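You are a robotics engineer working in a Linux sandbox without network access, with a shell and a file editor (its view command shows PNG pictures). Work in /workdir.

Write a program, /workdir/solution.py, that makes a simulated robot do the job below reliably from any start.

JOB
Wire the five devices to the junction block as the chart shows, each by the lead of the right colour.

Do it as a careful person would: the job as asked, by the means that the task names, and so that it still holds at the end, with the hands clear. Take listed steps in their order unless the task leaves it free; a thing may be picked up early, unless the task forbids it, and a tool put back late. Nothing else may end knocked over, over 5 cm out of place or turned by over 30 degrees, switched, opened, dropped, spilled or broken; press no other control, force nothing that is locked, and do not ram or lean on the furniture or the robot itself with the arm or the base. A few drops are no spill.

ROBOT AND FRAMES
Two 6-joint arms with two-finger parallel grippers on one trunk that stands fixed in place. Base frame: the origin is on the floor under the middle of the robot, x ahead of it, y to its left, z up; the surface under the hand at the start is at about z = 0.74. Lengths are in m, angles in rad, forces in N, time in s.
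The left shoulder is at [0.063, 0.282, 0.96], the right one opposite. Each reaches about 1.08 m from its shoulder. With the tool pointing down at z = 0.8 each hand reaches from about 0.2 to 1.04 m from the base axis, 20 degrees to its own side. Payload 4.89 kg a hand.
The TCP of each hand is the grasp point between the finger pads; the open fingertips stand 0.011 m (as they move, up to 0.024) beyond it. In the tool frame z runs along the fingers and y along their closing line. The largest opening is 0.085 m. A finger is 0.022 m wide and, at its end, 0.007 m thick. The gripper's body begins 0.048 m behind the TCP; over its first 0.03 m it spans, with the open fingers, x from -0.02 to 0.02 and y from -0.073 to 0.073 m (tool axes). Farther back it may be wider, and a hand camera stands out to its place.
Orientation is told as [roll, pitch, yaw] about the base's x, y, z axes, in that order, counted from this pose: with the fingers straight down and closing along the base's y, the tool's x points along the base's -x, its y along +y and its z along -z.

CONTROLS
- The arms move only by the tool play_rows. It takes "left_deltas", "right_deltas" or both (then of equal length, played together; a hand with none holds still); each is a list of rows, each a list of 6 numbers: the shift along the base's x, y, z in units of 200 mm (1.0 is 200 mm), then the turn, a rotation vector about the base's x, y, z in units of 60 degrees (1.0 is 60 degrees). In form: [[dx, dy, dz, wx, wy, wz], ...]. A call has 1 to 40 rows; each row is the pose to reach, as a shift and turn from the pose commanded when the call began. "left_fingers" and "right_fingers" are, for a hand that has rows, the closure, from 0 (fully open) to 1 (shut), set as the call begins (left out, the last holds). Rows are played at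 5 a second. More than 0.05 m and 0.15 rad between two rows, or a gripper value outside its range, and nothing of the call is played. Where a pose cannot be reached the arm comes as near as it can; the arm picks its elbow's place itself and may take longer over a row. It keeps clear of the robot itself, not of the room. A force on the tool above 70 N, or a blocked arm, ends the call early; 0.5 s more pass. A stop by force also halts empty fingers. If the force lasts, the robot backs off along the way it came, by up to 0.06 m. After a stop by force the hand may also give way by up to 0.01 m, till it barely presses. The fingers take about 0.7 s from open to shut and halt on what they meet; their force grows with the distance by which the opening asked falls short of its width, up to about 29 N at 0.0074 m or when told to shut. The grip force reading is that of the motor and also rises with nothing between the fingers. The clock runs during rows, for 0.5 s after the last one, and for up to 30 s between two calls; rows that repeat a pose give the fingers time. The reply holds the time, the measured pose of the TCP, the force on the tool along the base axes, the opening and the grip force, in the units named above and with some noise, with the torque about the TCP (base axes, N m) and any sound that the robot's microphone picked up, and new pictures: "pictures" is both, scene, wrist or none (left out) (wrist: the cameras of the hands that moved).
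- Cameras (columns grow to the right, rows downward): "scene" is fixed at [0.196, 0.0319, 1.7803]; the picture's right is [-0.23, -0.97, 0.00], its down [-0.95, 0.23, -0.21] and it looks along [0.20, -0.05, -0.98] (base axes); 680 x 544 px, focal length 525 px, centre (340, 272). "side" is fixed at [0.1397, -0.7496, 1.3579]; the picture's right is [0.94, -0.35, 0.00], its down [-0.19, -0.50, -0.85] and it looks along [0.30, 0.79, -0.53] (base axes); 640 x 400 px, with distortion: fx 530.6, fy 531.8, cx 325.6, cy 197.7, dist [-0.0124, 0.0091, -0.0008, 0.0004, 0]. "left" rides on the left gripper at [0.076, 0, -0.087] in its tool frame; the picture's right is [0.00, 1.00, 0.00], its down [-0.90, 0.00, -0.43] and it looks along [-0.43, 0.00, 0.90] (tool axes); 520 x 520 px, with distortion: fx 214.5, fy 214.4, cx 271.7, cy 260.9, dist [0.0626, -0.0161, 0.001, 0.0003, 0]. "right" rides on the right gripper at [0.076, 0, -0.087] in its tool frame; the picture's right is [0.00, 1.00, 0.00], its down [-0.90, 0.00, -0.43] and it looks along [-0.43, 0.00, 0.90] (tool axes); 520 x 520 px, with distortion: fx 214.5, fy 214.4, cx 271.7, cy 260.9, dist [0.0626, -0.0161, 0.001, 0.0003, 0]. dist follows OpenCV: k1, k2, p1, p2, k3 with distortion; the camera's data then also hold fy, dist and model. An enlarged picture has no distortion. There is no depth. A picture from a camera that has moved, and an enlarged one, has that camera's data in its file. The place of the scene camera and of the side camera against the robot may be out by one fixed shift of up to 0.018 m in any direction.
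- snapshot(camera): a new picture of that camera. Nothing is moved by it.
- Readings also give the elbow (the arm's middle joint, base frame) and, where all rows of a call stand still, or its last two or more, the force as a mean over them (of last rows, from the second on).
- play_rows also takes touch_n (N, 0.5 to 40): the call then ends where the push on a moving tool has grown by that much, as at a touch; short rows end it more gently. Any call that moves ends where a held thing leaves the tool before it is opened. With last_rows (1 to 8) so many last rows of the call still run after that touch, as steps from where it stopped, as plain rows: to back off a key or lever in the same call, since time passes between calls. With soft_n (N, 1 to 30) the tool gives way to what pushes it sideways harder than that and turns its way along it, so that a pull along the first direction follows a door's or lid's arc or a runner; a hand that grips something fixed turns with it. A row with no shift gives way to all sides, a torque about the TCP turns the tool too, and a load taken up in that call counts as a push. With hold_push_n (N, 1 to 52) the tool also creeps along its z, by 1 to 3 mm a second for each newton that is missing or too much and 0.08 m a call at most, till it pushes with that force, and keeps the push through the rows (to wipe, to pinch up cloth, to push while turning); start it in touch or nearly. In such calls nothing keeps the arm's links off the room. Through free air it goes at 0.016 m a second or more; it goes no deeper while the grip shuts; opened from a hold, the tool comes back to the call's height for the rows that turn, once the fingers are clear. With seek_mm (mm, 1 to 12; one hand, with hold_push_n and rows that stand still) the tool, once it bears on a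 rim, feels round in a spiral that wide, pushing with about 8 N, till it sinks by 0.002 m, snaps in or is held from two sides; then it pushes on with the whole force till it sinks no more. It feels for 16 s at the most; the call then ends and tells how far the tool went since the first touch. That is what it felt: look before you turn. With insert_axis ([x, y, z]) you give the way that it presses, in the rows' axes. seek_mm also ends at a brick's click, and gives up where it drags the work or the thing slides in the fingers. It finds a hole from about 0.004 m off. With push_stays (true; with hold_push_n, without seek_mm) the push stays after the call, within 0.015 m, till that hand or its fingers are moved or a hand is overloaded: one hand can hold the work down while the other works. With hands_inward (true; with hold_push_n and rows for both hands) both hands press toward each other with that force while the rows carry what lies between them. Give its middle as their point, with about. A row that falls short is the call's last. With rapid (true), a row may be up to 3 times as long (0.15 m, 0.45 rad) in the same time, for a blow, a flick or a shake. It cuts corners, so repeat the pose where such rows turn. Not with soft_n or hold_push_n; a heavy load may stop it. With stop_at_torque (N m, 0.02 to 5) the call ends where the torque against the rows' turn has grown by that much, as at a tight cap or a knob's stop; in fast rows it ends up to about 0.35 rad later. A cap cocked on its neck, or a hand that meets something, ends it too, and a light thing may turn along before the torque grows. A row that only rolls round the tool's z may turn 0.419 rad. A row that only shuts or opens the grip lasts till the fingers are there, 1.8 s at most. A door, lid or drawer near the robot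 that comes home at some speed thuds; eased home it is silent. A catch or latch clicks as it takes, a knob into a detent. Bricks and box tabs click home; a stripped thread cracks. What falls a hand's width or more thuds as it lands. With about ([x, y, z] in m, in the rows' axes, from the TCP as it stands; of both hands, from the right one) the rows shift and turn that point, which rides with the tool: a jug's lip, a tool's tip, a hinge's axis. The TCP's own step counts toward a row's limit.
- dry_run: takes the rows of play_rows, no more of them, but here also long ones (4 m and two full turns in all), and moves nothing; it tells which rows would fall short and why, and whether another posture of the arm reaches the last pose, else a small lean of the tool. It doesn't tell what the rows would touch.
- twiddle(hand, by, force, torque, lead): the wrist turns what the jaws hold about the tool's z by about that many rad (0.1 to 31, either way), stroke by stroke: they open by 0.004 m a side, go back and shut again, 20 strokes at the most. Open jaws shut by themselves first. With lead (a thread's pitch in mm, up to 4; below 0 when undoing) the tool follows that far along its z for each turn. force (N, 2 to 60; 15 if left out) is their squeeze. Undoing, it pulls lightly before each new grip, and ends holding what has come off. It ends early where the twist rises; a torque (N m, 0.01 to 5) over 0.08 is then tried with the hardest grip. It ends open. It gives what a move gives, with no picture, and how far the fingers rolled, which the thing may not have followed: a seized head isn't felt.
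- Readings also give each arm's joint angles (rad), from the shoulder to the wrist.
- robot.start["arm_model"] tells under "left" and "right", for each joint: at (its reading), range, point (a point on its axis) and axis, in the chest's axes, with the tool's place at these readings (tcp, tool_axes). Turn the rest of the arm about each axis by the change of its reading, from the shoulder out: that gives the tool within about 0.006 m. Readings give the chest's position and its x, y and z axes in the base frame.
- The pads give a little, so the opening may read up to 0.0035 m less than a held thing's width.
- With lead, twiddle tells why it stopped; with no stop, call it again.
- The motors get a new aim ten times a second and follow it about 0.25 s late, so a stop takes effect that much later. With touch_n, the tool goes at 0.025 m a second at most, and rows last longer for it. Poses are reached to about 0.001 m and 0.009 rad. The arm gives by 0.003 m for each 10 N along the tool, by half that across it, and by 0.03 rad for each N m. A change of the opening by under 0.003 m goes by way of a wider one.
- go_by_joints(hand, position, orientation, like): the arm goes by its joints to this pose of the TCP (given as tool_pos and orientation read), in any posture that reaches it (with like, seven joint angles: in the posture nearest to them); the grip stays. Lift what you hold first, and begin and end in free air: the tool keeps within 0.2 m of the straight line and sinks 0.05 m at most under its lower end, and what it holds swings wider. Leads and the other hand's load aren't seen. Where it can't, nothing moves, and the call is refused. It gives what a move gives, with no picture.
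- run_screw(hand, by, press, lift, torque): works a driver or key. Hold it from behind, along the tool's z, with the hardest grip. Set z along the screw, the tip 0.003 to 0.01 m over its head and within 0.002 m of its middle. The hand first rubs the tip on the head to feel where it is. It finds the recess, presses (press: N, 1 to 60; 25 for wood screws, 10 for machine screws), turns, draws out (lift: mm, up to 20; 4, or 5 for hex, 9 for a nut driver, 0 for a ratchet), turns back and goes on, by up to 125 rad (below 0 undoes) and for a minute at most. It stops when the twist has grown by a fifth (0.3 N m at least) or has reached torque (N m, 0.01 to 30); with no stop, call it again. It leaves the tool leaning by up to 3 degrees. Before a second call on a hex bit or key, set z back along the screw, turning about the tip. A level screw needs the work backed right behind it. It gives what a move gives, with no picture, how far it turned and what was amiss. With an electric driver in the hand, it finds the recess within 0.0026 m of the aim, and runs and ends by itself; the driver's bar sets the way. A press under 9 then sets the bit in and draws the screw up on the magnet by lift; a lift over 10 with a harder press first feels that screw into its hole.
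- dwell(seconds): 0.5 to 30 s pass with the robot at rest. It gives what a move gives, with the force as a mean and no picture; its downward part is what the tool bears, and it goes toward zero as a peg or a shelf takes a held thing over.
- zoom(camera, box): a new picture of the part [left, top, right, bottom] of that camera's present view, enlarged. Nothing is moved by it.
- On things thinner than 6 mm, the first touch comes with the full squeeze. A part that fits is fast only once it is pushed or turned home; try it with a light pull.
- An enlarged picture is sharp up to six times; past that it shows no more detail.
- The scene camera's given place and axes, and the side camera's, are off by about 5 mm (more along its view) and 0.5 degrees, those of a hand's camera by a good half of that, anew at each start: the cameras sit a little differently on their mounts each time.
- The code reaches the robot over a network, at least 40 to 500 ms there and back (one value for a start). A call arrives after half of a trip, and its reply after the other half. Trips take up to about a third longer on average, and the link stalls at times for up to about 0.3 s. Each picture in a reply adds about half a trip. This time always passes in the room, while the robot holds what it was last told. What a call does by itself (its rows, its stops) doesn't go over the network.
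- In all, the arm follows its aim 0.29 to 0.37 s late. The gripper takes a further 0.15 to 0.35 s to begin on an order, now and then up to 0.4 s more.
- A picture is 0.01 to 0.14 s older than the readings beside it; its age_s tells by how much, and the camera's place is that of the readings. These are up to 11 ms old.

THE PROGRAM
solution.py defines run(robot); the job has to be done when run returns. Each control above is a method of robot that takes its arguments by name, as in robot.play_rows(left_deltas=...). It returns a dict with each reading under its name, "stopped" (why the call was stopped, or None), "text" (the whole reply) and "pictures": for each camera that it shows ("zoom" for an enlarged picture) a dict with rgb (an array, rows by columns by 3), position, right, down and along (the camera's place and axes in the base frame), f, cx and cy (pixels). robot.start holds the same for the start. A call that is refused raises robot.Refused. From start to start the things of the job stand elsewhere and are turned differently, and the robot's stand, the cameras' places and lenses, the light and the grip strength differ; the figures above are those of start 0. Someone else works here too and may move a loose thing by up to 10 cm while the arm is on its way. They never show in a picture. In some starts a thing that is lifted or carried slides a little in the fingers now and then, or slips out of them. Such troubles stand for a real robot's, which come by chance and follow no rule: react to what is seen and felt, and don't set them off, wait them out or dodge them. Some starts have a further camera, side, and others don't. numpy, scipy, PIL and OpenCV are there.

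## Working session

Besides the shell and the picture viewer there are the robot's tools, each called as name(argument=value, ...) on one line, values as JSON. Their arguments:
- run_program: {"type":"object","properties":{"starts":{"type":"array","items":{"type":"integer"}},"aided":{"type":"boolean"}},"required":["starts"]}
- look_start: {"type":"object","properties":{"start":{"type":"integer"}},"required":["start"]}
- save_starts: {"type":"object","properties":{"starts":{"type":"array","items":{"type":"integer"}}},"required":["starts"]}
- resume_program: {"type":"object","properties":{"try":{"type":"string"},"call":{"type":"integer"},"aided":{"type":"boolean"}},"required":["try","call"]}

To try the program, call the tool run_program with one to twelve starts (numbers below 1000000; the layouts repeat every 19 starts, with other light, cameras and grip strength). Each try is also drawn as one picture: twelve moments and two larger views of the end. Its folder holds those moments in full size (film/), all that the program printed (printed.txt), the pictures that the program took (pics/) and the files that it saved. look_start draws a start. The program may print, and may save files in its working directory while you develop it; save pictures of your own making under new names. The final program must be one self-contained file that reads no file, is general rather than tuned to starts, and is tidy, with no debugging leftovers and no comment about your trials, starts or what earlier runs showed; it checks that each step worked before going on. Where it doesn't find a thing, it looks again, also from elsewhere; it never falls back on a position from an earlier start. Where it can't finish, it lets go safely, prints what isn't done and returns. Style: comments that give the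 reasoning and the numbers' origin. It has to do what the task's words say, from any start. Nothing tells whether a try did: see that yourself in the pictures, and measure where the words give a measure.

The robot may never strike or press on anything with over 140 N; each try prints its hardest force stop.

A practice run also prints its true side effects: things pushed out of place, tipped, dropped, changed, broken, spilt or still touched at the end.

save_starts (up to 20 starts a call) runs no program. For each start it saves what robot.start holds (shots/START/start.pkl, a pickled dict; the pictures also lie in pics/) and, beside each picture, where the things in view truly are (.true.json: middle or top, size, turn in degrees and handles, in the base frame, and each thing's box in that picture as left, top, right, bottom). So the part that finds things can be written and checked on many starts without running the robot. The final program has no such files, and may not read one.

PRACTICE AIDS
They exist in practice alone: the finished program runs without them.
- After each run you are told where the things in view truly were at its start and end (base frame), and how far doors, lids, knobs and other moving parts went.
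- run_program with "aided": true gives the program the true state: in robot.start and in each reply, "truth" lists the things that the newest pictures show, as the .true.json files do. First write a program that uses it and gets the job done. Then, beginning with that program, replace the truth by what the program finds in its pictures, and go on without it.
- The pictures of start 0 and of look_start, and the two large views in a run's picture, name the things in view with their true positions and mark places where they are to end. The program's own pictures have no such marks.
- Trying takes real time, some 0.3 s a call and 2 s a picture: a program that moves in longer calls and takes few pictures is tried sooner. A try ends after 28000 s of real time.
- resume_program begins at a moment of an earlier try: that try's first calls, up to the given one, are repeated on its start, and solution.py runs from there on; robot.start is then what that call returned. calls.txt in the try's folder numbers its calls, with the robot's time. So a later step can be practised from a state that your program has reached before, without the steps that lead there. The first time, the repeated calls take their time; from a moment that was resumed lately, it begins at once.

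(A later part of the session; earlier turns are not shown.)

```bash
cd /workdir/dev; cat src/50_job.py; cat debug.py
```

```text
# ------------------------------------------------------------------ the job

class Stuck(Exception):
    """The job can't go on."""


class Job:
    def __init__(self, robot):
        self.sounds = set()
        self.arms = [Arm(robot, hand, self.sounds) for hand in HANDS]
        self.arm = self.arms[1]
        self.row = None
        self.faces = {}                         # pictures of the row's front: the hand that took each
        self.wiring = {}                        # colour: the numbers of its two sockets
        self.seats = {}                         # socket's number: the arm that saw its plug home, and where
        self.proud = set()                      # sockets whose plugs stood out at the last look
        self.failures = dict.fromkeys(TINTS, 0)     # rounds since a plug of that colour went in
        self.lead = None                        # the colour that is being wired
        self.chance = np.random.default_rng(0)

    # ---- moving about

    def park(self):
        rest = Pose((0.33, 0.5 * self.arm.side, 1.12))
        if np.linalg.norm(self.arm.pose.position - rest.position) > 0.02:
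            self.go(rest, OPEN, rest=0)

    def use(self, arm):
        """Only one arm at a time is over the table."""
        if arm is not self.arm:
            self.park()
        self.arm = arm

    def go(self, target, opening=None, rest=2):
        """Move to a pose by the lowest way on which the hand keeps clear of the row."""
        arm, way = self.arm, [target]
        if self.row:
            # The fingers move while the hand does, so the wider opening counts all the way.
            outline = hand_outline(max(arm.width, opening or 0))
            if opening and self.row.clearance(arm.pose.points(outline)) < 0.005:
                arm.move([arm.pose.raised_to(self.row.table + 0.2)], rest=0)
            if opening and self.row.clearance(target.points(outline)) < 0.025:
                arm.grip(opening)
                outline = hand_outline(opening)
            rooms = [self.row.clearance(pose.points(outline)) for pose in (arm.pose, target)]
            for height in (0.0, 0.12, 0.16, 0.21, 0.33):
                z = self.row.table + height
                way = [arm.pose.raised_to(z), target.raised_to(z), target]
                if all(self.row.clearance(pose.points(outline)) > 0.8 * min(*rooms, 0.03)
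                       for pose in steps([arm.pose] + way, 0.02, 0.15)):
                    break
        return arm.move(way, opening, rest=rest)

    def choose_arm(self, way):
        """Use an arm that reaches all these poses; False if neither does.

        A wrist turns 2 rad toward its own side at the most; else the nearer arm is the better.
        """
        yaw = way[0].yaw
        side = -yaw if abs(yaw) > 1.75 else np.mean([pose.position[1] for pose in way]) + 0.1 * self.arm.side
        for arm in sorted(self.arms, key=lambda arm: -side * arm.side):
            self.use(arm)
            if arm.reaches(way):
                return True
        return False

    # ---- looking

    def find_block(self):
        for arm, x, y in zip(self.arms * 2, (0.42, 0.42, 0.48, 0.36), (0, 0, 0.1, -0.1)):
            self.use(arm)
            self.go(Pose((x, y, 1.0), 0, 0.75), OPEN)
            ports = find_ports([arm.zoom(left, 50, 280) for left in (0, 240)])
            if ports is not None:
                return ports
        raise Stuck("the junction block is not to be seen")

    def survey(self):
        """Find the sockets, and with their help the errors of the two hand cameras."""
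        ports = self.find_block()
        centre, left = ports.mean(0), unit((ports[0] - ports[-1]) * [1, 1, 0])
        yaw = np.arctan2(-left[0], left[1])
        for outer, turn in ((0.29, 0.52), (0.35, 0.3), (0.22, 0.65)):
            for arm in self.arms:
                self.use(arm)
                for along, way, lean in ((0.04, 1, 0.45), (0.0, -1, 0.85), (outer, 1, 0.85), (outer, -1, 0.45)):
                    target = centre + arm.side * along * left
                    self.go(viewpoint(target, 0.26, 0.3 + lean, yaw + arm.side * way * turn, lean))
                    self.faces[arm.look(target, 270)] = arm.hand
            ports = fit_sockets(self.faces, ports)[1]
            devices = find_device_sockets(self.faces, ports)
            first = int(((devices - centre) @ left > 0).sum())
            mounts, sockets, miss = fit_sockets(self.faces, np.insert(devices, first, ports, 0))
            note("row", *sockets[[0, 4, -1]], round(miss, 5))
            if len(devices) == len(TINTS) and miss < 0.0005:    # a good fit misses by 0.2 mm
                for arm in self.arms:
                    arm.mount = mounts[arm.hand]
                self.row = Row(sockets, first)
                return
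        raise Stuck("the five devices' sockets are not to be made out")

    def read_chart(self):
        """Look at the chart over the block, from other places too till each row is read beyond doubt."""
        row = self.row
        for arm, along in zip(self.arms[::-1] * 3, (0, 0, -0.06, 0.06, -0.12, 0.12)):
            self.use(arm)
            self.go(placed(CAMERA, row.point(-0.14, along, 0.36), row.yaw - 2 * along, 0.85), OPEN)
            wide = arm.zoom(50, 20, 420)
            for picture in (arm.look(chart_middle(wide, 0.36), 300), wide):
                tables = chart_likenesses(picture, row, self.faces)
                note("chart", tables and [(table.argmax(1), np.diff(np.sort(table))[:, -1].min().round(2)) for table in tables])
                # The right match leads the next by 0.2 or more, and no two rows name the same thing.
                if tables and all(np.diff(np.sort(table))[:, -1].min() > 0.12
                                  and len(set(table.argmax(1))) == len(table) for table in tables):
                    for lead, device, port in zip(*(table.argmax(1) for table in tables)):
                        self.wiring[list(TINTS)[lead]] = sorted((row.devices[device], row.ports[port]))
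                    return
        raise Stuck("the chart is not to be read")

    def overview(self, along=0.0):
        if along:
            self.use(self.arms[along < 0])
        self.go(Pose(self.row.point(-0.17, along, 0.34), self.row.yaw, 0.1), OPEN)
        middle = self.row.point(-0.2, along, 0)
        return TableView([self.arm.zoom(left, 15, 280) for left in (0, 240)], self.row,
                         middle - [0.24, 0.55, 0], middle + [0.24, 0.55, 0], 0.001)

    def close_view(self, point, yaw):
        """A look from straight above, where the height of a thing does not shift its place."""
        most = 0.6 if point[0] < 0.36 else np.pi        # near the robot the hand must be beyond its camera
        self.go(viewpoint(point, 0.29, 0.0, np.clip(yaw, -most, most), 0.0), OPEN)
        return TableView([self.arm.look(point, 130)], self.row, point - 0.09, point + 0.09, 0.0005)

    def inspect(self, k):
        """How far the plug in socket k stands out; None if the socket is empty."""
        seat = self.row.seat(k)
        for turn in (0, 0.3, -0.3):             # a cable may be in the way
            self.go(viewpoint(seat, 0.26, 0.6, self.row.yaw + turn, 0.25))
            out = seated_plug(self.arm.look(seat, 87), seat, self.row.yaw)
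            if out is not None:
                return out
        return None

    # ---- handling

    def take(self, pose, opening, widths, squeeze=0.0):
        """Lower the fingers to this pose and shut them; True if they hold something that wide."""
        arm = self.arm
        pose = Pose(pose.position, arm.pose.yaw + wrap(pose.yaw - arm.pose.yaw), pose.lean)
        if not (self.go(pose.shifted(0.05 * UP), opening, rest=1) and arm.move([pose.shifted(0.022 * UP)])):
            return False
        arm.move([pose], step=0.002, rest=2, touch_n=4)
        high = arm.pose.position[2] - pose.position[2]
        if high < 0.005:                    # a cable under a fingertip keeps it 3 mm up
            arm.grip(squeeze)
        note("   take high", round(high, 4), "width", arm.width)
        if high < 0.005 and arm.holds(widths):
            return True
        self.let_go(opening)
        return False

    def let_go(self, opening=0.022):
        self.arm.relax()
        self.arm.grip(opening)
        self.arm.move([self.arm.pose.shifted(-0.06 * self.arm.pose.axes[:, 2])], step=0.02, rest=0)

    def socket_for(self, plug, view):
        """The left plug of a pair goes to the left socket, so that the cable gets no twist."""
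        free = [k for k in self.wiring[plug.colour] if k not in self.row.filled]
        others = [other for other in view.plugs_of(plug.colour) if other is not plug]
        return free[-1] if others and plug.local(others[0].centre)[1] > 0 else free[0]

    def connect(self, plug, view):
        """Take a plug and put it in. False if it lies so that it can't be taken."""
        # A cable next to the plug is mostly just pushed aside; that is risked once shifts have failed.
        crowding = min(0.35 + 0.2 * (self.failures[plug.colour] - 1), 0.85)
        k, grip = self.socket_for(plug, view), plug_grip(view, plug, crowding + 0.15)
        ready = placed(HELD, self.row.seat(k) - 0.02 * self.row.inward, self.row.yaw, LEAN)
        if not grip:
            return False
        other = sum(self.wiring[plug.colour]) - k
        ways = [[]] if other in self.row.filled else laying_ways(view, plug.colour, k, other)
        way = next((way for way in ways
                    if self.choose_arm([grip.pose.shifted(0.15 * UP), grip.pose] + way + [ready])), None)
        if way is None:
            return False
        close = self.close_view(plug.centre, plug.yaw)
        near = [other for other in close.plugs_of(plug.colour)
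                if np.linalg.norm(other.centre - plug.centre) < 0.012 and other.axis @ plug.axis > 0.8]
        if not near:                        # someone has moved it, or it is not to be made out there
            note("   gone")
            return self.failures[plug.colour] % 2 == 1
        grip = plug_grip(close, near[0], crowding)
        if not grip:
            return False
        if not self.take(grip.pose, grip.opening, ON_PLUG):
            return self.failures[plug.colour] % 2 == 1
        held = self.arm.pose.local(near[0].centre) * [1, 0, 1]
        self.arm.move([self.arm.pose.shifted(0.06 * UP)], step=0.02, rest=0)
        if way:
            arm = self.arm
            for z in (0.2, 0.35, 0.45, 0.57):
                ok = arm.move([Pose(np.append(arm.pose.position[:2], self.row.table + z), arm.pose.yaw, LEAN)], step=0.02, touch_n=4)
                note("   lifted", z, ok, arm.force, arm.width); snap(self)
            for pose in way:
                arm.move([pose], step=0.015)
                note("   laid", arm.pose.values, arm.force, arm.width); snap(self)
        if self.insert(k, held):
            self.let_go()
            self.row.filled[k] = plug.colour
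            self.seats[k] = self.arm, self.inspect(k)
            self.failures[plug.colour] = 0
            if self.seats[k][1] is None:
                del self.row.filled[k]
        elif self.arm.width > ON_CABLE[0]:
            self.lay_down(view, plug)
        return True

    def insert(self, k, held):
        """Carry the held plug to socket k and push it in till it clicks."""
        arm, row, lean = self.arm, self.row, LEAN
        there = self.go(placed(held, row.seat(k) - 0.06 * row.inward + 0.03 * UP, row.yaw, lean))
        if not there or not arm.holds(ON_PLUG):
            note("   lost", arm.width)
            return False
        expected = arm.pose.points(held)
        centre, pitch, score = held_plug(arm.look(expected, 90), expected, arm.pose.yaw)
        note("   to", k, "held", 1000 * (centre - expected), round(pitch, 3), round(score, 2))
        if score < 0.45 or not -0.45 < pitch < 0.1:
            return False
        # The picture is good to 1 mm and 0.02 rad, like the grasp: only a clear difference counts.
        if abs(pitch) < 0.05 and np.linalg.norm(centre - expected) < 0.003:
            centre, pitch = expected, 0.0
        pin = centre + COLLAR_END * (np.cos(pitch) * heading(arm.pose.yaw) + np.sin(pitch) * UP)
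        home = placed(arm.pose.local(pin) * [1, 0, 1], row.sockets[k], row.yaw, lean - min(pitch, 0))
        if row.clearance(home.points(hand_outline(arm.width))) < 0.001:
            note("   no room")
            return False
        ready = home.shifted(-0.018 * row.inward)
        arm.move([ready], step=0.02, rest=2)
        self.sounds.discard("snap")
        self.push(home, 15)
        if "snap" not in self.sounds and (home.position - arm.pose.position) @ row.inward < 0.006:
            self.push(home, 20)
        if "snap" not in self.sounds and arm.holds(ON_PLUG):    # the pin is on the rim: feel for the hole
            arm.stay(5, hold_push_n=17, seek_mm=4, insert_axis=row.inward.tolist())
            note("   sought", arm.width, arm.force, arm.pose.position - home.position, self.sounds)
            arm.relax()
        if "snap" not in self.sounds:
            arm.move([arm.pose.shifted(-0.025 * row.inward)], step=0.003)
            return False
        return True

    def push(self, home, force):
        """The latch takes at 12 N at the most, and at about 25 N the plug slides in the pads."""
        if self.arm.holds(ON_PLUG):
            self.arm.move([home.shifted(0.01 * self.row.inward)], step=0.001, rest=2, touch_n=force)
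        note("   pushed", self.arm.width, self.arm.force, self.arm.pose.position - home.position, self.sounds)

    def lay_down(self, view, plug):
        """Put a plug that is badly held on a clear spot nearby, to be taken anew."""
        spots, costs = view.spots(view.clutter(plug.colour, plug))
        spot = spots[np.argmin(costs + 2 * np.linalg.norm(spots - self.arm.pose.position, axis=1))]
        pose = placed(HELD, spot + 0.008 * UP, self.row.yaw, LEAN)
        note("   lay down", spot)
        self.arm.move([self.arm.pose.shifted(0.03 * UP - 0.02 * self.row.inward)], step=0.02, rest=0)
        self.go(pose.shifted(0.04 * UP), rest=0)
        self.arm.move([pose], step=0.005, touch_n=4)
        self.let_go()

    def shift(self, ends):
        """Pinch the cable of one of these free ends, and lay that end on a clear spot."""
        # What has not helped is not done over and over: chance plays a growing part in the choice.
        noise = 0.06 * (self.failures[self.lead] - 1)
        shifts = sorted((shift for end in ends for shift in end.shifts()),
                        key=lambda shift: shift.cost + noise * self.chance.random())
        for _ in range(15):
            if not shifts:
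                break
            best = shifts[0]
            if self.choose_arm([best.grip.pose.shifted(0.15 * UP), best.grip.pose] + best.way):
                return self.carry_out(best)
            shifts = [shift for shift in shifts
                      if shift.turn != best.turn or np.linalg.norm(shift.point - best.point) > 0.04]
        note("   no pinch")

    def carry_out(self, shift):
        arm, point = self.arm, shift.point
        note("   shift", shift.info, round(shift.cost, 2), shift.grip.pose.values[:4], "->", shift.way[-1].values[:4], "top", round(shift.way[2].position[2], 3))
        for _ in range(2):                  # a cable that arches up is not where it seemed from aside
            view = self.close_view(point, shift.grip.pose.yaw)
            found = view.on_cable(shift.colour, point, shift.yaw)
            if not found:
                note("   no cable there")
                return
            point, off = found[0], np.linalg.norm(found[0] - point)
            if off < 0.012:
                break
        course = point + np.outer([-0.02, 0.02], heading(found[1]))
        grip = cable_grip(view, view.clutter(shift.colour, None, course), point, shift.yaw, shift.turn,
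                          shift.grip.pose.lean)
        note("   close", round(grip.room, 3), round(grip.crowding, 2), point - shift.point)
        if grip.room > 0.002 and self.take(grip.pose, grip.opening, ON_CABLE, 0.001):
            low, high = (pose.shifted(grip.pose.position - shift.grip.pose.position) for pose in shift.way[:2])
            # A latch lets go at 9 N, so a lead that has caught on another is brought back.
            if not arm.move([low, high] + shift.way[2:], step=0.005, touch_n=4) and arm.holds(ON_CABLE):
                arm.move([arm.pose.shifted(0.3 * (high.position - arm.pose.position)), low], step=0.02)
            self.let_go(0.018)

    # ---- the work, step by step

    def check_row(self):
        """Look at every plug that was put in, and press home those that have been drawn out a bit."""
        row = self.row
        self.sounds.discard("pop")
        for k in sorted(row.filled, key=lambda k: (self.seats[k][0] is not self.arm, k)):
            arm, seat = self.seats[k]
            self.use(arm)
            home = placed(HELD, row.seat(k), row.yaw, LEAN)
            self.proud.add(k)
            for presses_left in (3, 2, 1, 0):
                out = self.inspect(k)
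                note("   check", k, out, seat)
                if out is None:
                    del row.filled[k]
                if out is None or out - seat < 0.0007:      # two looks at a plug differ by 0.5 mm at most
                    self.proud.discard(k)
                    break
                if presses_left and self.take(home.shifted(-out * row.inward), 0.022, ON_PLUG):
                    self.push(home, 17)
                    self.let_go()
                    seat = min(out, seat + 0.001)           # if the press doesn't move it, it was home

    def unwired(self):
        return [colour for colour in self.wiring if len(self.row.holding(colour)) < 2]

    def urgency(self, colour, view):
        """Leads are wired from the row outward, since each one comes to lie on those farther out.

        One that is begun is finished first, unless another may slide off the table or it won't go.
        """
        row, plugs = self.row, view.plugs_of(colour)
        urgency = max((row.local(plug.centre)[0] for plug in plugs), default=row.edge + 0.03)
        if row.holding(colour):
            urgency += 1
        elif plugs:
            outermost = min(row.local(FreeEnd(view, colour, plug).course())[:, 0].min() for plug in plugs)
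            note("     outermost", colour, round(outermost - row.edge, 3))
            if outermost < row.edge + 0.015:
                urgency = 2 - outermost
        return urgency + 0.5 * (colour == self.lead) - 3 * (self.failures[colour] // 7)

    def work_on(self, colour, view):
        """One step with this lead: put a plug in, or else lay it so that it can be taken."""
        row = self.row
        if not view.plugs_of(colour):
            end = FreeEnd(view, colour) if row.holding(colour) else None
            if not end or row.local(end.points[0])[0] > row.edge + 0.02:        # not over the edge
                sides = (self.overview(along) for along in (0.3 * self.arm.side, -0.3 * self.arm.side))
                view = next((side for side in sides if side.plugs_of(colour)), view)
            if not view.plugs_of(colour):
                return self.shift([end] if end else [])
        plugs = sorted(view.plugs_of(colour), key=lambda plug: -row.local(plug.centre)[0])
        if not any(self.connect(plug, view) for plug in plugs):
            self.shift([FreeEnd(view, colour, plug) for plug in plugs])

    def wire(self):
        """Ten rounds would do if every plug lay free; the rest are for shifting leads and for slips."""
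        self.row.edge = self.overview().near_edge()
        note("edge", self.row.edge)
        for _ in range(50):
            view = self.overview()
            self.lead = max(self.unwired(), key=lambda colour: self.urgency(colour, view))
            self.failures[self.lead] += 1
            note("ROUND", _, self.lead, self.failures[self.lead], "clock", self.arm.robot.clock)
            self.work_on(self.lead, view)
            if "pop" in self.sounds or not self.unwired():
                self.check_row()
            if not self.unwired():
                return
        self.check_row()

    def withdraw(self):
        """Set down whatever is still in the hand, and take the arm away."""
        arm = self.arm
        if self.row and arm.holds((ON_CABLE[0], ON_PLUG[1])):
            depth, along, _ = self.row.local(arm.pose.position)
            arm.relax()
            arm.move([Pose(self.row.point(min(depth, -0.08), along, 0.03), arm.pose.yaw, arm.pose.lean)],
                     step=0.005, touch_n=4)
            self.let_go()
        self.park()

    def undone(self):
        if not self.wiring:
            return ["no lead is wired"]
        return ([f"the {colour} lead has {len(self.row.holding(colour))} of its 2 plugs in" for colour in self.unwired()]
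                + [f"a {self.row.filled[k]} plug may not be quite home" for k in self.proud if k in self.row.filled])


def run(robot):
    job = Job(robot)
    try:
        job.survey()
        job.read_chart()
        job.wire()
    except (Stuck, robot.Refused) as trouble:
        print("Stopped:", trouble)
    finally:
        job.withdraw()
    print("Not done: " + "; ".join(job.undone()) if job.undone() else "All five devices are wired as the chart shows.")


# ---- development aids
import pickle
np.set_printoptions(precision=4, suppress=True, linewidth=200)
_LOG = []
_NOTES = []


def note(*a):
    _NOTES.append(f"{len(_LOG):4d} " + " ".join(str(x) for x in a))


class _Spy:
    def __init__(self, robot):
        self.robot, self.start, self.n = robot, robot.start, 0
        self.Refused, self.clock = robot.Refused, 0

    def __getattr__(self, name):
        def call(**kw):
            r = getattr(self.robot, name)(**kw)
            self.n += 1
            self.clock = r.get("clock", self.clock)
            if r.get("heard"):
                note("      heard", self.n, r["heard"])
            if r.get("stopped"):
                note("      stopped", self.n, str(r["stopped"])[:90])
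            if name == "dry_run" and "fall short" in r["text"]:
                note("      dry", r["text"][:200].replace("\n", " "))
            e = {k: v for k, v in r.items() if k not in ("pictures", "text", "arm_model")}
            e["pictures"] = {k: {a: b for a, b in p.items() if a != "rgb"} for k, p in (r.get("pictures") or {}).items()}
            _LOG.append((self.n, name, kw, e))
            return r
        return call


_run, _job_init = run, Job.__init__
_JOBS = []


def _init(self, robot):
    _job_init(self, robot)
    _JOBS.append(self)


Job.__init__ = _init


def run(robot):
    try:
        _run(_Spy(robot))
    finally:
        job = _JOBS[-1]
        open("notes.txt", "w").write("\n".join(_NOTES) + "\n")
        pickle.dump(dict(log=_LOG, sockets=job.row and job.row.sockets, mounts={a.hand: a.mount for a in job.arms}), open("log.pkl", "wb"))


_wire = Job.wire


def wire(self):
    if PROBE:
        for k in (0, 6, 11, 12):
            seat = self.row.seat(k)
            self.go(viewpoint(seat, 0.26, 0.6, self.row.yaw, 0.25))
            note("empty", k, seated_plug(self.arm.look(seat, 87), seat, self.row.yaw))
    _wire(self)
    self.overview()


Job.wire = wire
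PROBE = False


def snap(job):
    r = job.arm.robot
    r.snapshot(camera="side" if "side" in r.start["pictures"] else "scene")
```

```bash
cd /workdir/dev; cat src/20_row.py | sed -n 100,183p; cat src/30_table.py; cat src/35_close.py
```

```text
def fit_sockets(pictures, guesses):
    """Each hand camera's mounting error, the sockets' places, and how well that fits the pictures.

    pictures tells for each the hand that took it. Seen from several sides, a socket fixes both its
    own place and the camera's, which is off by some 3 mm, 0.3 degrees and 1 % in scale.
    """
    left = unit((guesses[0] - guesses[-1]) * [1, 1, 0])
    rings = [(picture, k, measure_ring(picture, guess, left, 0.012))
             for picture in pictures for k, guess in enumerate(guesses)]
    sightings = [(picture, k, picture.project(ring)) for picture, k, ring in rings if ring is not None]
    spread = np.tile([0.003] * 3 + [0.005] * 3 + [0.01], 2)

    def split(values):
        return dict(zip(HANDS, values[:14].reshape(2, 7))), values[14:].reshape(-1, 3)

    def misses(values):
        mounts, sockets = split(values)
        for picture, hand in pictures.items():
            picture.place(mounts[hand])
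        return np.array([(picture.project(sockets[k]) - pixel) / picture.f
                         * np.linalg.norm(sockets[k] - picture.position)
                         for picture, k, pixel in sightings])

    def residuals(values):
        sockets = split(values)[1]
        off = sockets - sockets.mean(0)
        along = unit((off[0] - off[-1]) * [1, 1, 0])
        off_line = off - np.outer(off @ along, along)
        return np.concatenate([misses(values).ravel() / 0.00015, values[:14] / spread,
                               off_line.ravel() / 0.0003, (sockets - guesses).ravel() / 0.05])

    fit = least_squares(residuals, np.concatenate([np.zeros(14), np.ravel(guesses)]),
                        loss="soft_l1", x_scale=0.001)
    return *split(fit.x), np.median(np.linalg.norm(misses(fit.x), axis=1))


class Row:
    """The sockets from left to right, and the room that the block and the devices take."""

    def __init__(self, sockets, first_port):
        self.sockets = sockets
        self.ports = list(range(first_port, first_port + PORTS))
        self.devices = [k for k in range(len(sockets)) if k not in self.ports]
        self.centre = sockets[self.ports].mean(0)
        self.left = unit((sockets[0] - sockets[-1]) * [1, 1, 0])
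        self.inward = np.cross(self.left, UP)
        self.yaw = np.arctan2(self.inward[1], self.inward[0])
        self.table = self.centre[2] - SOCKET_HEIGHT
        self.edge = -np.inf                             # the depth of the table's near edge, once seen
        self.filled = {}                                # socket's number: colour of its plug

    def local(self, points):
        """Depth behind the sockets' face, distance to the left of the block's middle, height."""
        axes = np.array([self.inward, self.left, UP]).T
        return (np.asarray(points) - self.centre + SOCKET_HEIGHT * UP) @ axes

    def point(self, depth, left, height):
        return self.centre + depth * self.inward + left * self.left + (height - SOCKET_HEIGHT) * UP

    def holding(self, colour):
        return [k for k, own in self.filled.items() if own == colour]

    def seat(self, k):
        """Where the middle of a plug's barrel is when it is home in socket k."""
        return self.sockets[k] - COLLAR_END * self.inward

    def clearance(self, points, but=None):
        """The least distance of the points from the row, the chart and the plugs that are in.

        Sizes are from pictures; every device counts as wide and as tall as the beacon.
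        """
        along = self.local(self.sockets)[:, 1]
        boxes = [((0, -0.137, 0), (0.08, 0.137, 0.073)),
                 ((0.08, -0.6, 0), (0.5, 0.6, 0.165)), ((0.14, -0.6, 0), (0.5, 0.6, 0.27))]
        boxes += [((0, along[k] - 0.034, 0), (0.08, along[k] + 0.034, 0.165)) for k in self.devices]
        boxes += [((-0.055, along[k] - 0.007, 0.03), (0, along[k] + 0.007, 0.047))
                  for k in self.filled if k != but]
        low, high = np.array(boxes, float).transpose(1, 0, 2)
        points = self.local(points).reshape(-1, 1, 3)
        points = points[points[:, 0, 0] > -0.1]
        outside = np.maximum(np.maximum(low - points, points - high), 0)
        return np.linalg.norm(outside, axis=2).min(initial=0.045)


# ------------------------------------------------------------------ the leads on the table

# Each lead's tint against the table: log of red/green and of blue/green, less the table's own.
# Taking the table off removes the light's strength and the camera's colour cast.
TINTS = {"yellow": (0.04, -1.2), "blue": (-0.55, 0.7), "red": (0.9, 0.04),
         "green": (-0.84, -0.29), "white": (-0.13, 0.15)}


def ramp(values, low, high):
    return np.clip((values - low) / (high - low), 0, 1)


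def tint(logs):
    return logs[..., [0, 2]] - logs[..., 1:2]


def colour_shares(logs):
    """For each lead, how far (0 to 1) each pixel has its colour; logs are taken against the table."""
    shares = {}
    for colour, own in TINTS.items():
        size = np.hypot(*own)
        along = tint(logs) @ unit(own)
        aside = np.abs(tint(logs) @ unit([own[1], -own[0]]))
        if colour == "white":       # 0.8 lighter than the table, but with hardly a tint
            share = (ramp(logs[..., 1], 0.2, 0.5) * ramp(along, 0.02, 0.1)
                     * ramp(np.hypot(along - size, aside), 0.3, 0.2))
        else:
            share = ramp(along / size, 0.3, 0.55) * ramp(aside / np.maximum(along, 0.1), 0.7, 0.4)
        shares[colour] = share.astype(np.float32)
    return shares


def disc(radius):
    size = 2 * int(round(radius)) + 1
    return cv2.getStructuringElement(cv2.MORPH_ELLIPSE, (size, size))


def patch(along, aside, radius):
    """Points (along, aside, up) on the upper side of a cylinder."""
    return np.array([(s, t, np.sqrt(max(radius ** 2 - t * t, 0))) for s in along for t in aside])


class Plug:
    def __init__(self, colour, centre, yaw, score=0.0):
        self.colour, self.centre, self.yaw, self.score = colour, centre, wrap(yaw), score
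        self.axis = heading(yaw)
        self.side = np.cross(UP, self.axis)

    def points(self, local):
        return self.centre + np.asarray(local) @ np.array([self.axis, self.side, UP])

    def local(self, points):
        return (np.asarray(points) - self.centre) @ np.array([self.axis, self.side, UP]).T


class TableView:
    """A plan of a part of the table, from pictures taken at one place, and the plugs on it."""

    # What a plug looks like: (mask, points, weight). The boot and the cable tell rear from front.
    LOOK = (("own", patch(np.linspace(-0.009, 0.009, 7), np.linspace(-0.0055, 0.0055, 5), BARREL_R), 1.0),
            ("own", patch(np.linspace(-0.008, 0.008, 5), (-0.0095, 0.0095), 0), -0.3),
            ("own", patch((0.0135, 0.016), (-0.005, -0.003, 0.003, 0.005), BARREL_R), -0.2),
            ("dark", patch((-0.019, -0.017, -0.015), (-0.0015, 0, 0.0015), 0.0035), 0.4),
            ("own", patch((-0.029, -0.026, -0.0235), (0,), 0), 0.2))

    def __init__(self, pictures, row, low, high, res):
        self.pictures, self.row, self.res = pictures, row, res
        self.origin = np.array([low[0], low[1], row.table + 0.004])
        width, height = ((np.asarray(high) - low)[:2] / res).astype(int)
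        points = grid(self.origin, (1, 0, 0), (0, 1, 0), width, height, res)
        self.rgb = np.zeros((height, width, 3), np.float32)
        self.seen = np.zeros((height, width), bool)
        for picture in pictures:
            held = picture.holds(points, 1)
            self.rgb[held] = picture.sample(points)[held]
            self.seen |= held
        self.depth = row.local(points)[..., 0]
        self.seen &= (self.depth < 0) & (self.depth > row.edge)
        logs = np.log(self.rgb + 8) - np.log(self.bare_table() + 8)
        logs[~self.seen] = 0
        self.shares = colour_shares(logs)
        self.dark = (ramp(-logs.max(-1), 0.2, 0.55) * ramp(tint(logs) @ unit(TINTS["white"]), -0.05, 0.05)
                     ).astype(np.float32)
        for k, colour in row.filled.items():            # only the loose plugs are sought
            for mask in (self.shares[colour], self.dark):
                self.paint(mask, Plug(colour, row.seat(k), row.yaw), 0.002, 0.0)
        self.plugs = [plug for colour in TINTS for plug in self.find_plugs(colour)]

    def bare_table(self):
        """The table without the leads: a median over 5 cm, which follows the arms' shadows."""
        filled = self.rgb.astype(np.uint8)
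        filled[~self.seen] = np.median(filled[self.seen], 0) if self.seen.any() else 0
        small = cv2.resize(filled, None, fx=self.res / 0.002, fy=self.res / 0.002,
                           interpolation=cv2.INTER_AREA)
        return cv2.resize(cv2.medianBlur(small, 25), filled.shape[1::-1]).astype(np.float32)

    def near_edge(self):
        """The depth of the table's near edge: the sharpest change of tint along the whole row."""
        depths = np.arange(-0.44, -0.15, 0.003)
        strips = [self.seen & (np.abs(self.depth - depth) < 0.0015) for depth in depths]
        depths, tints = zip(*[(depth, np.median(tint(np.log(self.rgb[strip] + 8)), 0))
                              for depth, strip in zip(depths, strips) if strip.sum() > 300])
        change = np.linalg.norm(np.subtract(tints[2:], tints[:-2]), axis=1)
        return depths[change.argmax() + 2] if change.max() > 0.1 else depths[0]

    def pixels(self, points):
        return (self.pictures[0].onto_level(points, self.origin[2]) - self.origin)[..., :2] / self.res

    def at(self, mask, points):
        pixels = np.moveaxis(self.pixels(points), -1, 0)
        return ndimage.map_coordinates(mask, pixels[::-1], np.float32, order=1)

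    def paint(self, mask, plug, swell, value):
        """Set a mask to this value where the plug, thicker by swell, appears."""
        rings = ((BOOT_END, 0.003), (-BARREL_END, BARREL_R), (COLLAR_END, BARREL_R), (PIN_END, 0.0025))
        outline = [(s, (r + swell) * np.cos(turn), (r + swell) * np.sin(turn))
                   for s, r in rings for turn in np.arange(12) * np.pi / 6]
        corners = np.round(self.pixels(plug.points(outline))).astype(np.int32)
        cv2.fillConvexPoly(mask, cv2.convexHull(corners), value)

    def likeness(self, colour, centres, yaws):
        """How well a plug fits at each of these places; 1.6 at the most."""
        cos, sin = np.cos(yaws)[:, None], np.sin(yaws)[:, None]
        total = 0
        for mask, local, weight in self.LOOK:
            s, t, up = local.T
            points = centres[:, None] + np.stack([s * cos - t * sin, s * sin + t * cos, up + 0 * cos], -1)
            total += weight * self.at(self.dark if mask == "dark" else self.shares[colour], points).mean(1)
        return total

    def find_plugs(self, colour):
        """The plugs of this colour that lie on the table, two at the most."""
        kernel = disc(0.0055 / self.res).astype(np.float32)
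        thick = cv2.filter2D(self.shares[colour], -1, kernel / kernel.sum())
        fits = []
        for v, u in peaks(cv2.GaussianBlur(thick, (0, 0), 0.001 / self.res), int(0.007 / self.res), 0.55)[:12]:
            spot = self.origin + self.res * np.array([u, v, 0])
            spot = self.pictures[0].onto_level(spot, self.row.table + 0.011) - 0.004 * UP
            best = np.array([0.0, 0.0, 0.0])
            for reach, step, turn, turn_step in ((0.008, 0.002, np.pi, 0.17), (0.002, 0.0005, 0.2, 0.04)):
                shifts, turns = np.arange(-reach, 1.01 * reach, step), np.arange(-turn, turn, turn_step)
                tries = best + np.stack(np.meshgrid(shifts, shifts, turns), -1).reshape(-1, 3)
                scores = self.likeness(colour, spot + tries * [1, 1, 0], tries[:, 2])
                best = tries[scores > scores.max() - 0.01]
                best = best[np.abs(wrap(best[:, 2] - best[0, 2])) < 0.5].mean(0)
            fits.append(Plug(colour, spot + best * [1, 1, 0], best[2], scores.max()))
        plugs = []
        for plug in sorted(fits, key=lambda fit: -fit.score):
            if plug.score > 0.95 and all(np.linalg.norm(plug.centre - other.centre) > 0.012 for other in plugs):
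                plugs.append(plug)
        return plugs[:2 - len(self.row.holding(colour))]

    def plugs_of(self, colour):
        return [plug for plug in self.plugs if plug.colour == colour]

    def trace(self, colour, start, yaw):
        """The course of a cable from start on: points 5 mm apart, and the heading at each.

        Many courses are followed at once, and bends cost, so the best runs straight over crossings.
        """
        mask = cv2.GaussianBlur(self.shares[colour], (0, 0), 0.001 / self.res)
        turns = np.linspace(-0.36, 0.36, 9)
        courses, scores = np.array([[[start[0], start[1], self.row.table + CABLE_R, yaw]]]), np.zeros(1)
        best, best_score = courses[0], 0.0
        for _ in range(int(CABLE_LENGTH / 0.005)):
            ends = np.repeat(courses[:, -1], len(turns), 0)
            bends = np.tile(turns, len(courses))
            ends[:, 3] += bends
            ends[:, :2] += 0.005 * np.c_[np.cos(ends[:, 3]), np.sin(ends[:, 3])]
            scores = np.repeat(scores, len(turns)) + self.at(mask, ends[:, :3]) - 0.3 - 2 * bends ** 2
            order = np.argsort(-scores)
            distinct = np.unique(np.round(ends[order] / [0.002, 0.002, 1, 0.15]), axis=0, return_index=True)[1]
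            kept = order[np.sort(distinct)[:200]]
            courses = np.concatenate([courses[kept // len(turns)], ends[kept, None]], 1)
            scores = scores[kept]
            if scores[0] > best_score:
                best, best_score = courses[0], scores[0]
            elif scores[0] < best_score - 3:            # nothing for 5 cm
                break
        return best[:, :3], best[:, 3]

    def on_cable(self, colour, point, yaw):
        """The nearest point of a cable that runs about this way, and its heading; or None."""
        mask = cv2.GaussianBlur(self.shares[colour], (0, 0), 0.0015 / self.res)
        side, along = np.cross(UP, heading(yaw)), np.linspace(-0.012, 0.012, 9)[:, None]
        fits = [(self.at(mask, point + off * side + along * heading(yaw + turn)).mean() - 8 * abs(off), off, turn)
                for off in np.arange(-0.045, 0.045, 0.001) for turn in np.arange(-0.5, 0.51, 0.1)]
        score, off, turn = max(fits)
        return (point + off * side, yaw + turn) if score > 0.35 else None

    def others(self, colour):
        return np.max([share for own, share in self.shares.items() if own != colour], 0)

    def clutter(self, colour, plug=None, course=()):
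        """A mask of the cables (1) and plugs (2), without this plug and this stretch of its cable."""
        own = self.shares[colour].copy()
        for other in self.plugs_of(colour):
            self.paint(own, other, 0.0 if other is not plug else 0.001, 2.0 * (other is not plug))
        if len(course):
            cv2.polylines(own, [np.round(self.pixels(course)).astype(np.int32)], False, 0.0, int(0.008 / self.res))
        mask = np.maximum(own, self.others(colour))
        for other in self.plugs:
            if other.colour != colour:
                self.paint(mask, other, 0.0, 2.0)
        return mask

    def covered(self, colour, points):
        """For points on top of a lead, whether another one lies across it there."""
        return (self.at(self.others(colour), points) > 0.6) & (self.at(self.shares[colour], points) < 0.4)

    def spots(self, clutter):
        """Places to lay a plug, well away from the row and the edge, and a cost for each."""
        depth, along = np.meshgrid(np.arange(self.row.edge + 0.09, -0.1, 0.015), np.arange(-0.4, 0.41, 0.015))
        spots = self.row.point(depth.reshape(-1, 1), along.reshape(-1, 1), CABLE_R)
        crowd = cv2.GaussianBlur(np.where(self.seen, clutter, 0.1), (0, 0), 0.016 / self.res)
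        return spots, 2.5 * self.at(crowd, spots) + 0.5 * np.abs(depth.ravel() + 0.17)

# ------------------------------------------------------------------ a plug from close behind

def plug_edges():
    """Short pieces of the edges that a plug shows from behind and above, in its own axes."""
    def spot(s, radius, angle):
        return s, radius * np.sin(angle), radius * np.cos(angle)

    arcs = ((BOOT_END, CABLE_R, 1.2, 12), (-BARREL_END, 0.0044, 1.7, 14),
            (BARREL_END, BARREL_R, 1.1, 12), (COLLAR_END, 0.00725, 1.0, 7))
    pieces = [(spot(s, radius, angle), spot(s, radius, angle + 0.01))
              for s, radius, reach, count in arcs for angle in np.linspace(-reach, reach, count)]
    pieces += [[spot(BOOT_END + 0.01 * share, 0.0028 + 0.0016 * share, angle) for share in (t, t + 0.01)]
               for angle in (-1.8, 1.8) for t in np.linspace(0.1, 0.8, 6)]     # the boot's sides
    return np.array(pieces)


def fit_plug(picture, plug, ways, ranges, stiffness=0.0):
    """Move a plug till its edges lie on the picture's; as with the rings, their direction counts.

    Each of the ways is a shift (along, aside, up) and a pitch (pin up), to be tried over its range;
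    stiffness holds it back. The result is the best such move and its score, 1 at the most.
    """
    res = np.linalg.norm(plug.centre - picture.position) / picture.f
    s, t, up = np.moveaxis(plug_edges(), -1, 0)

    def edge_field(blur):
        gx, gy = gradient(np.log(picture.rgb + 12), max(0.7, blur / res))
        doubled = ((gx + 1j * gy) ** 2).sum(-1)
        return doubled / (np.abs(doubled) + (0.08 * res / blur) ** 2)

    def scores(field, amounts):
        moves = amounts @ ways
        cos, sin = np.cos(moves[:, 3, None, None]), np.sin(moves[:, 3, None, None])
        local = np.stack([s * cos - up * sin, t + 0 * cos, s * sin + up * cos], -1)
        pixels = picture.project(plug.points(local + moves[:, None, None, :3]))
        runs = (pixels[:, :, 1] - pixels[:, :, 0]) @ [1, 1j]
        seen = ndimage.map_coordinates(field, np.moveaxis(pixels[:, :, 0], -1, 0)[::-1], order=1)
        return -(seen * np.conj(runs) / runs).real.mean(1) - (stiffness * amounts ** 2).sum(1)

    tries = np.stack(np.meshgrid(*ranges, indexing="ij"), -1)
    rough = scores(edge_field(0.0004), tries.reshape(-1, len(ways))).reshape(tries.shape[:-1])
    field, step = edge_field(0.0002), np.array([values[1] - values[0] for values in ranges])
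    fits = [minimize(lambda x: -scores(field, x[None] * step)[0], first, method="Nelder-Mead",
                     options={"initial_simplex": first + 0.7 * np.eye(len(ways) + 1, len(ways)), "xatol": 0.03})
            for first in tries[tuple(peaks(rough, 3, -1)[:4].T)] / step]
    best = min(fits, key=lambda fit: fit.fun)
    return best.x * step @ ways, -best.fun


def held_plug(picture, centre, yaw):
    """The plug between the pads, expected at centre: its true middle, its pitch, and the score.

    The pitch shows in how short the plug looks. Its distance from the camera shows only in its
    width, so that is kept near to what was expected.
    """
    plug = Plug(None, centre, yaw)
    ray = unit(plug.local(picture.position) * [1, 0, 1])
    ways = np.array([[ray[2], 0, -ray[0], 0], [0, 1, 0, 0], [*ray, 0], [0, 0, 0, 1]])
    ranges = (np.arange(-0.009, 0.009, 0.0004), np.arange(-0.002, 0.0021, 0.0005), (-0.002, 0.002),
              np.arange(-0.5, 0.4, 0.03))
    move, score = fit_plug(picture, plug, ways, ranges, np.array([0, 0, 3000, 0.2]))
    return plug.points(move[:3]), move[3], score


def seated_plug(picture, seat, yaw):
    """How far the plug in a socket stands out from its seat; None if there is no plug."""
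    ranges = np.arange(-0.009, 0.003, 0.0004), np.arange(-0.003, 0.003, 0.0004)
    move, score = fit_plug(picture, Plug(None, seat, yaw), np.eye(4)[:2], ranges)
    note("      seated", move[:2], round(score, 2))
    return -move[0] if score > 0.35 else None
```

run_program(starts=[58,59], aided=true)

```text
start 58: the program ran to its end; ended at 1087 s after 491 calls; force stops 0; side effects: none; picture: runs/018_start58/film.png
truly, at the start (base frame, m): yellow lead middle [0.513, 0.248, 0.743]; yellow plug middle [0.49, 0.103, 0.747], turned 127.0 degrees; yellow plug middle [0.534, 0.103, 0.747], turned 41.0 degrees; blue lead middle [0.383, -0.292, 0.745]; blue plug middle [0.313, -0.157, 0.748], turned -56.0 degrees; blue plug middle [0.373, -0.151, 0.748], turned -114.0 degrees; red lead middle [0.281, 0.188, 0.743]; red plug middle [0.247, 0.042, 0.747], turned 68.0 degrees; red plug middle [0.298, 0.047, 0.747], turned 35.0 degrees; green lead middle [0.359, 0.265, 0.745]; green plug middle [0.343, 0.119, 0.747], turned -171.0 degrees; green plug middle [0.389, 0.131, 0.748], turned -10.0 degrees; white lead middle [0.387, -0.205, 0.743]; white plug middle [0.46, -0.078, 0.747], turned 96.0 degrees; white plug middle [0.494, -0.107, 0.747], turned 19.0 degrees; wiring chart middle [0.785, -0.106, 0.873], turned -92.0 degrees
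truly, at the end (base frame, m): yellow lead middle [0.422, 0.22, 0.757]; yellow plug middle [0.545, 0.073, 0.78], turned -91.0 degrees; yellow plug middle [0.545, 0.36, 0.78], turned 93.0 degrees; blue lead middle [0.424, 0.123, 0.758]; blue plug middle [0.545, 0.27, 0.78], turned 90.0 degrees; blue plug middle [0.545, -0.026, 0.78], turned 84.0 degrees; red lead middle [0.418, 0.046, 0.759]; red plug middle [0.545, -0.092, 0.78], turned -99.0 degrees; red plug middle [0.545, 0.18, 0.78], turned 85.0 degrees; green lead middle [0.42, -0.082, 0.762]; green plug middle [0.545, -0.21, 0.78], turned -81.0 degrees; green plug middle [0.545, 0.039, 0.78], turned 91.0 degrees; white lead middle [0.417, -0.183, 0.756]; white plug middle [0.545, -0.06, 0.78], turned 89.0 degrees; white plug middle [0.545, -0.31, 0.78], turned -4.0 degrees
All five devices are wired as the chart shows.

start 59: the program ran to its end; ended at 1311 s after 498 calls; force stops 0; side effects: none; picture: runs/018_start59/film.png
truly, at the start (base frame, m): yellow lead middle [0.406, 0.22, 0.743]; yellow plug middle [0.459, 0.084, 0.747], turned 157.0 degrees; yellow plug middle [0.497, 0.105, 0.747], turned 71.0 degrees; blue lead middle [0.367, -0.343, 0.743]; blue plug middle [0.347, -0.198, 0.747], turned 21.0 degrees; blue plug middle [0.392, -0.199, 0.747], turned 51.0 degrees; red lead middle [0.248, 0.237, 0.744]; red plug middle [0.238, 0.091, 0.747], turned 179.0 degrees; red plug middle [0.279, 0.095, 0.747], turned -175.0 degrees; green lead middle [0.294, 0.235, 0.743]; green plug middle [0.323, 0.088, 0.747], turned 103.0 degrees; green plug middle [0.362, 0.11, 0.747], turned 41.0 degrees; white lead middle [0.484, -0.19, 0.743]; white plug middle [0.47, -0.045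, 0.747], turned 137.0 degrees; white plug middle [0.514, -0.047, 0.747], turned 29.0 degrees; wiring chart middle [0.786, -0.007, 0.873], turned -87.0 degrees
truly, at the end (base frame, m): yellow lead middle [0.422, 0.213, 0.757]; yellow plug middle [0.545, 0.073, 0.78], turned 93.0 degrees; yellow plug middle [0.545, 0.36, 0.78], turned 93.0 degrees; blue lead middle [0.423, 0.12, 0.76]; blue plug middle [0.545, 0.27, 0.78], turned -89.0 degrees; blue plug middle [0.545, -0.026, 0.78], turned 97.0 degrees; red lead middle [0.433, 0.014, 0.773]; red plug middle [0.545, -0.092, 0.78], turned 93.0 degrees; red plug middle [0.545, 0.18, 0.78], turned -101.0 degrees; green lead middle [0.415, -0.081, 0.762]; green plug middle [0.545, -0.21, 0.78], turned 92.0 degrees; green plug middle [0.545, 0.039, 0.78], turned -145.0 degrees; white lead middle [0.417, -0.191, 0.767]; white plug middle [0.544, -0.06, 0.781], turned -99.0 degrees; white plug middle [0.545, -0.31, 0.781], turned 164.0 degrees
All five devices are wired as the chart shows.
```

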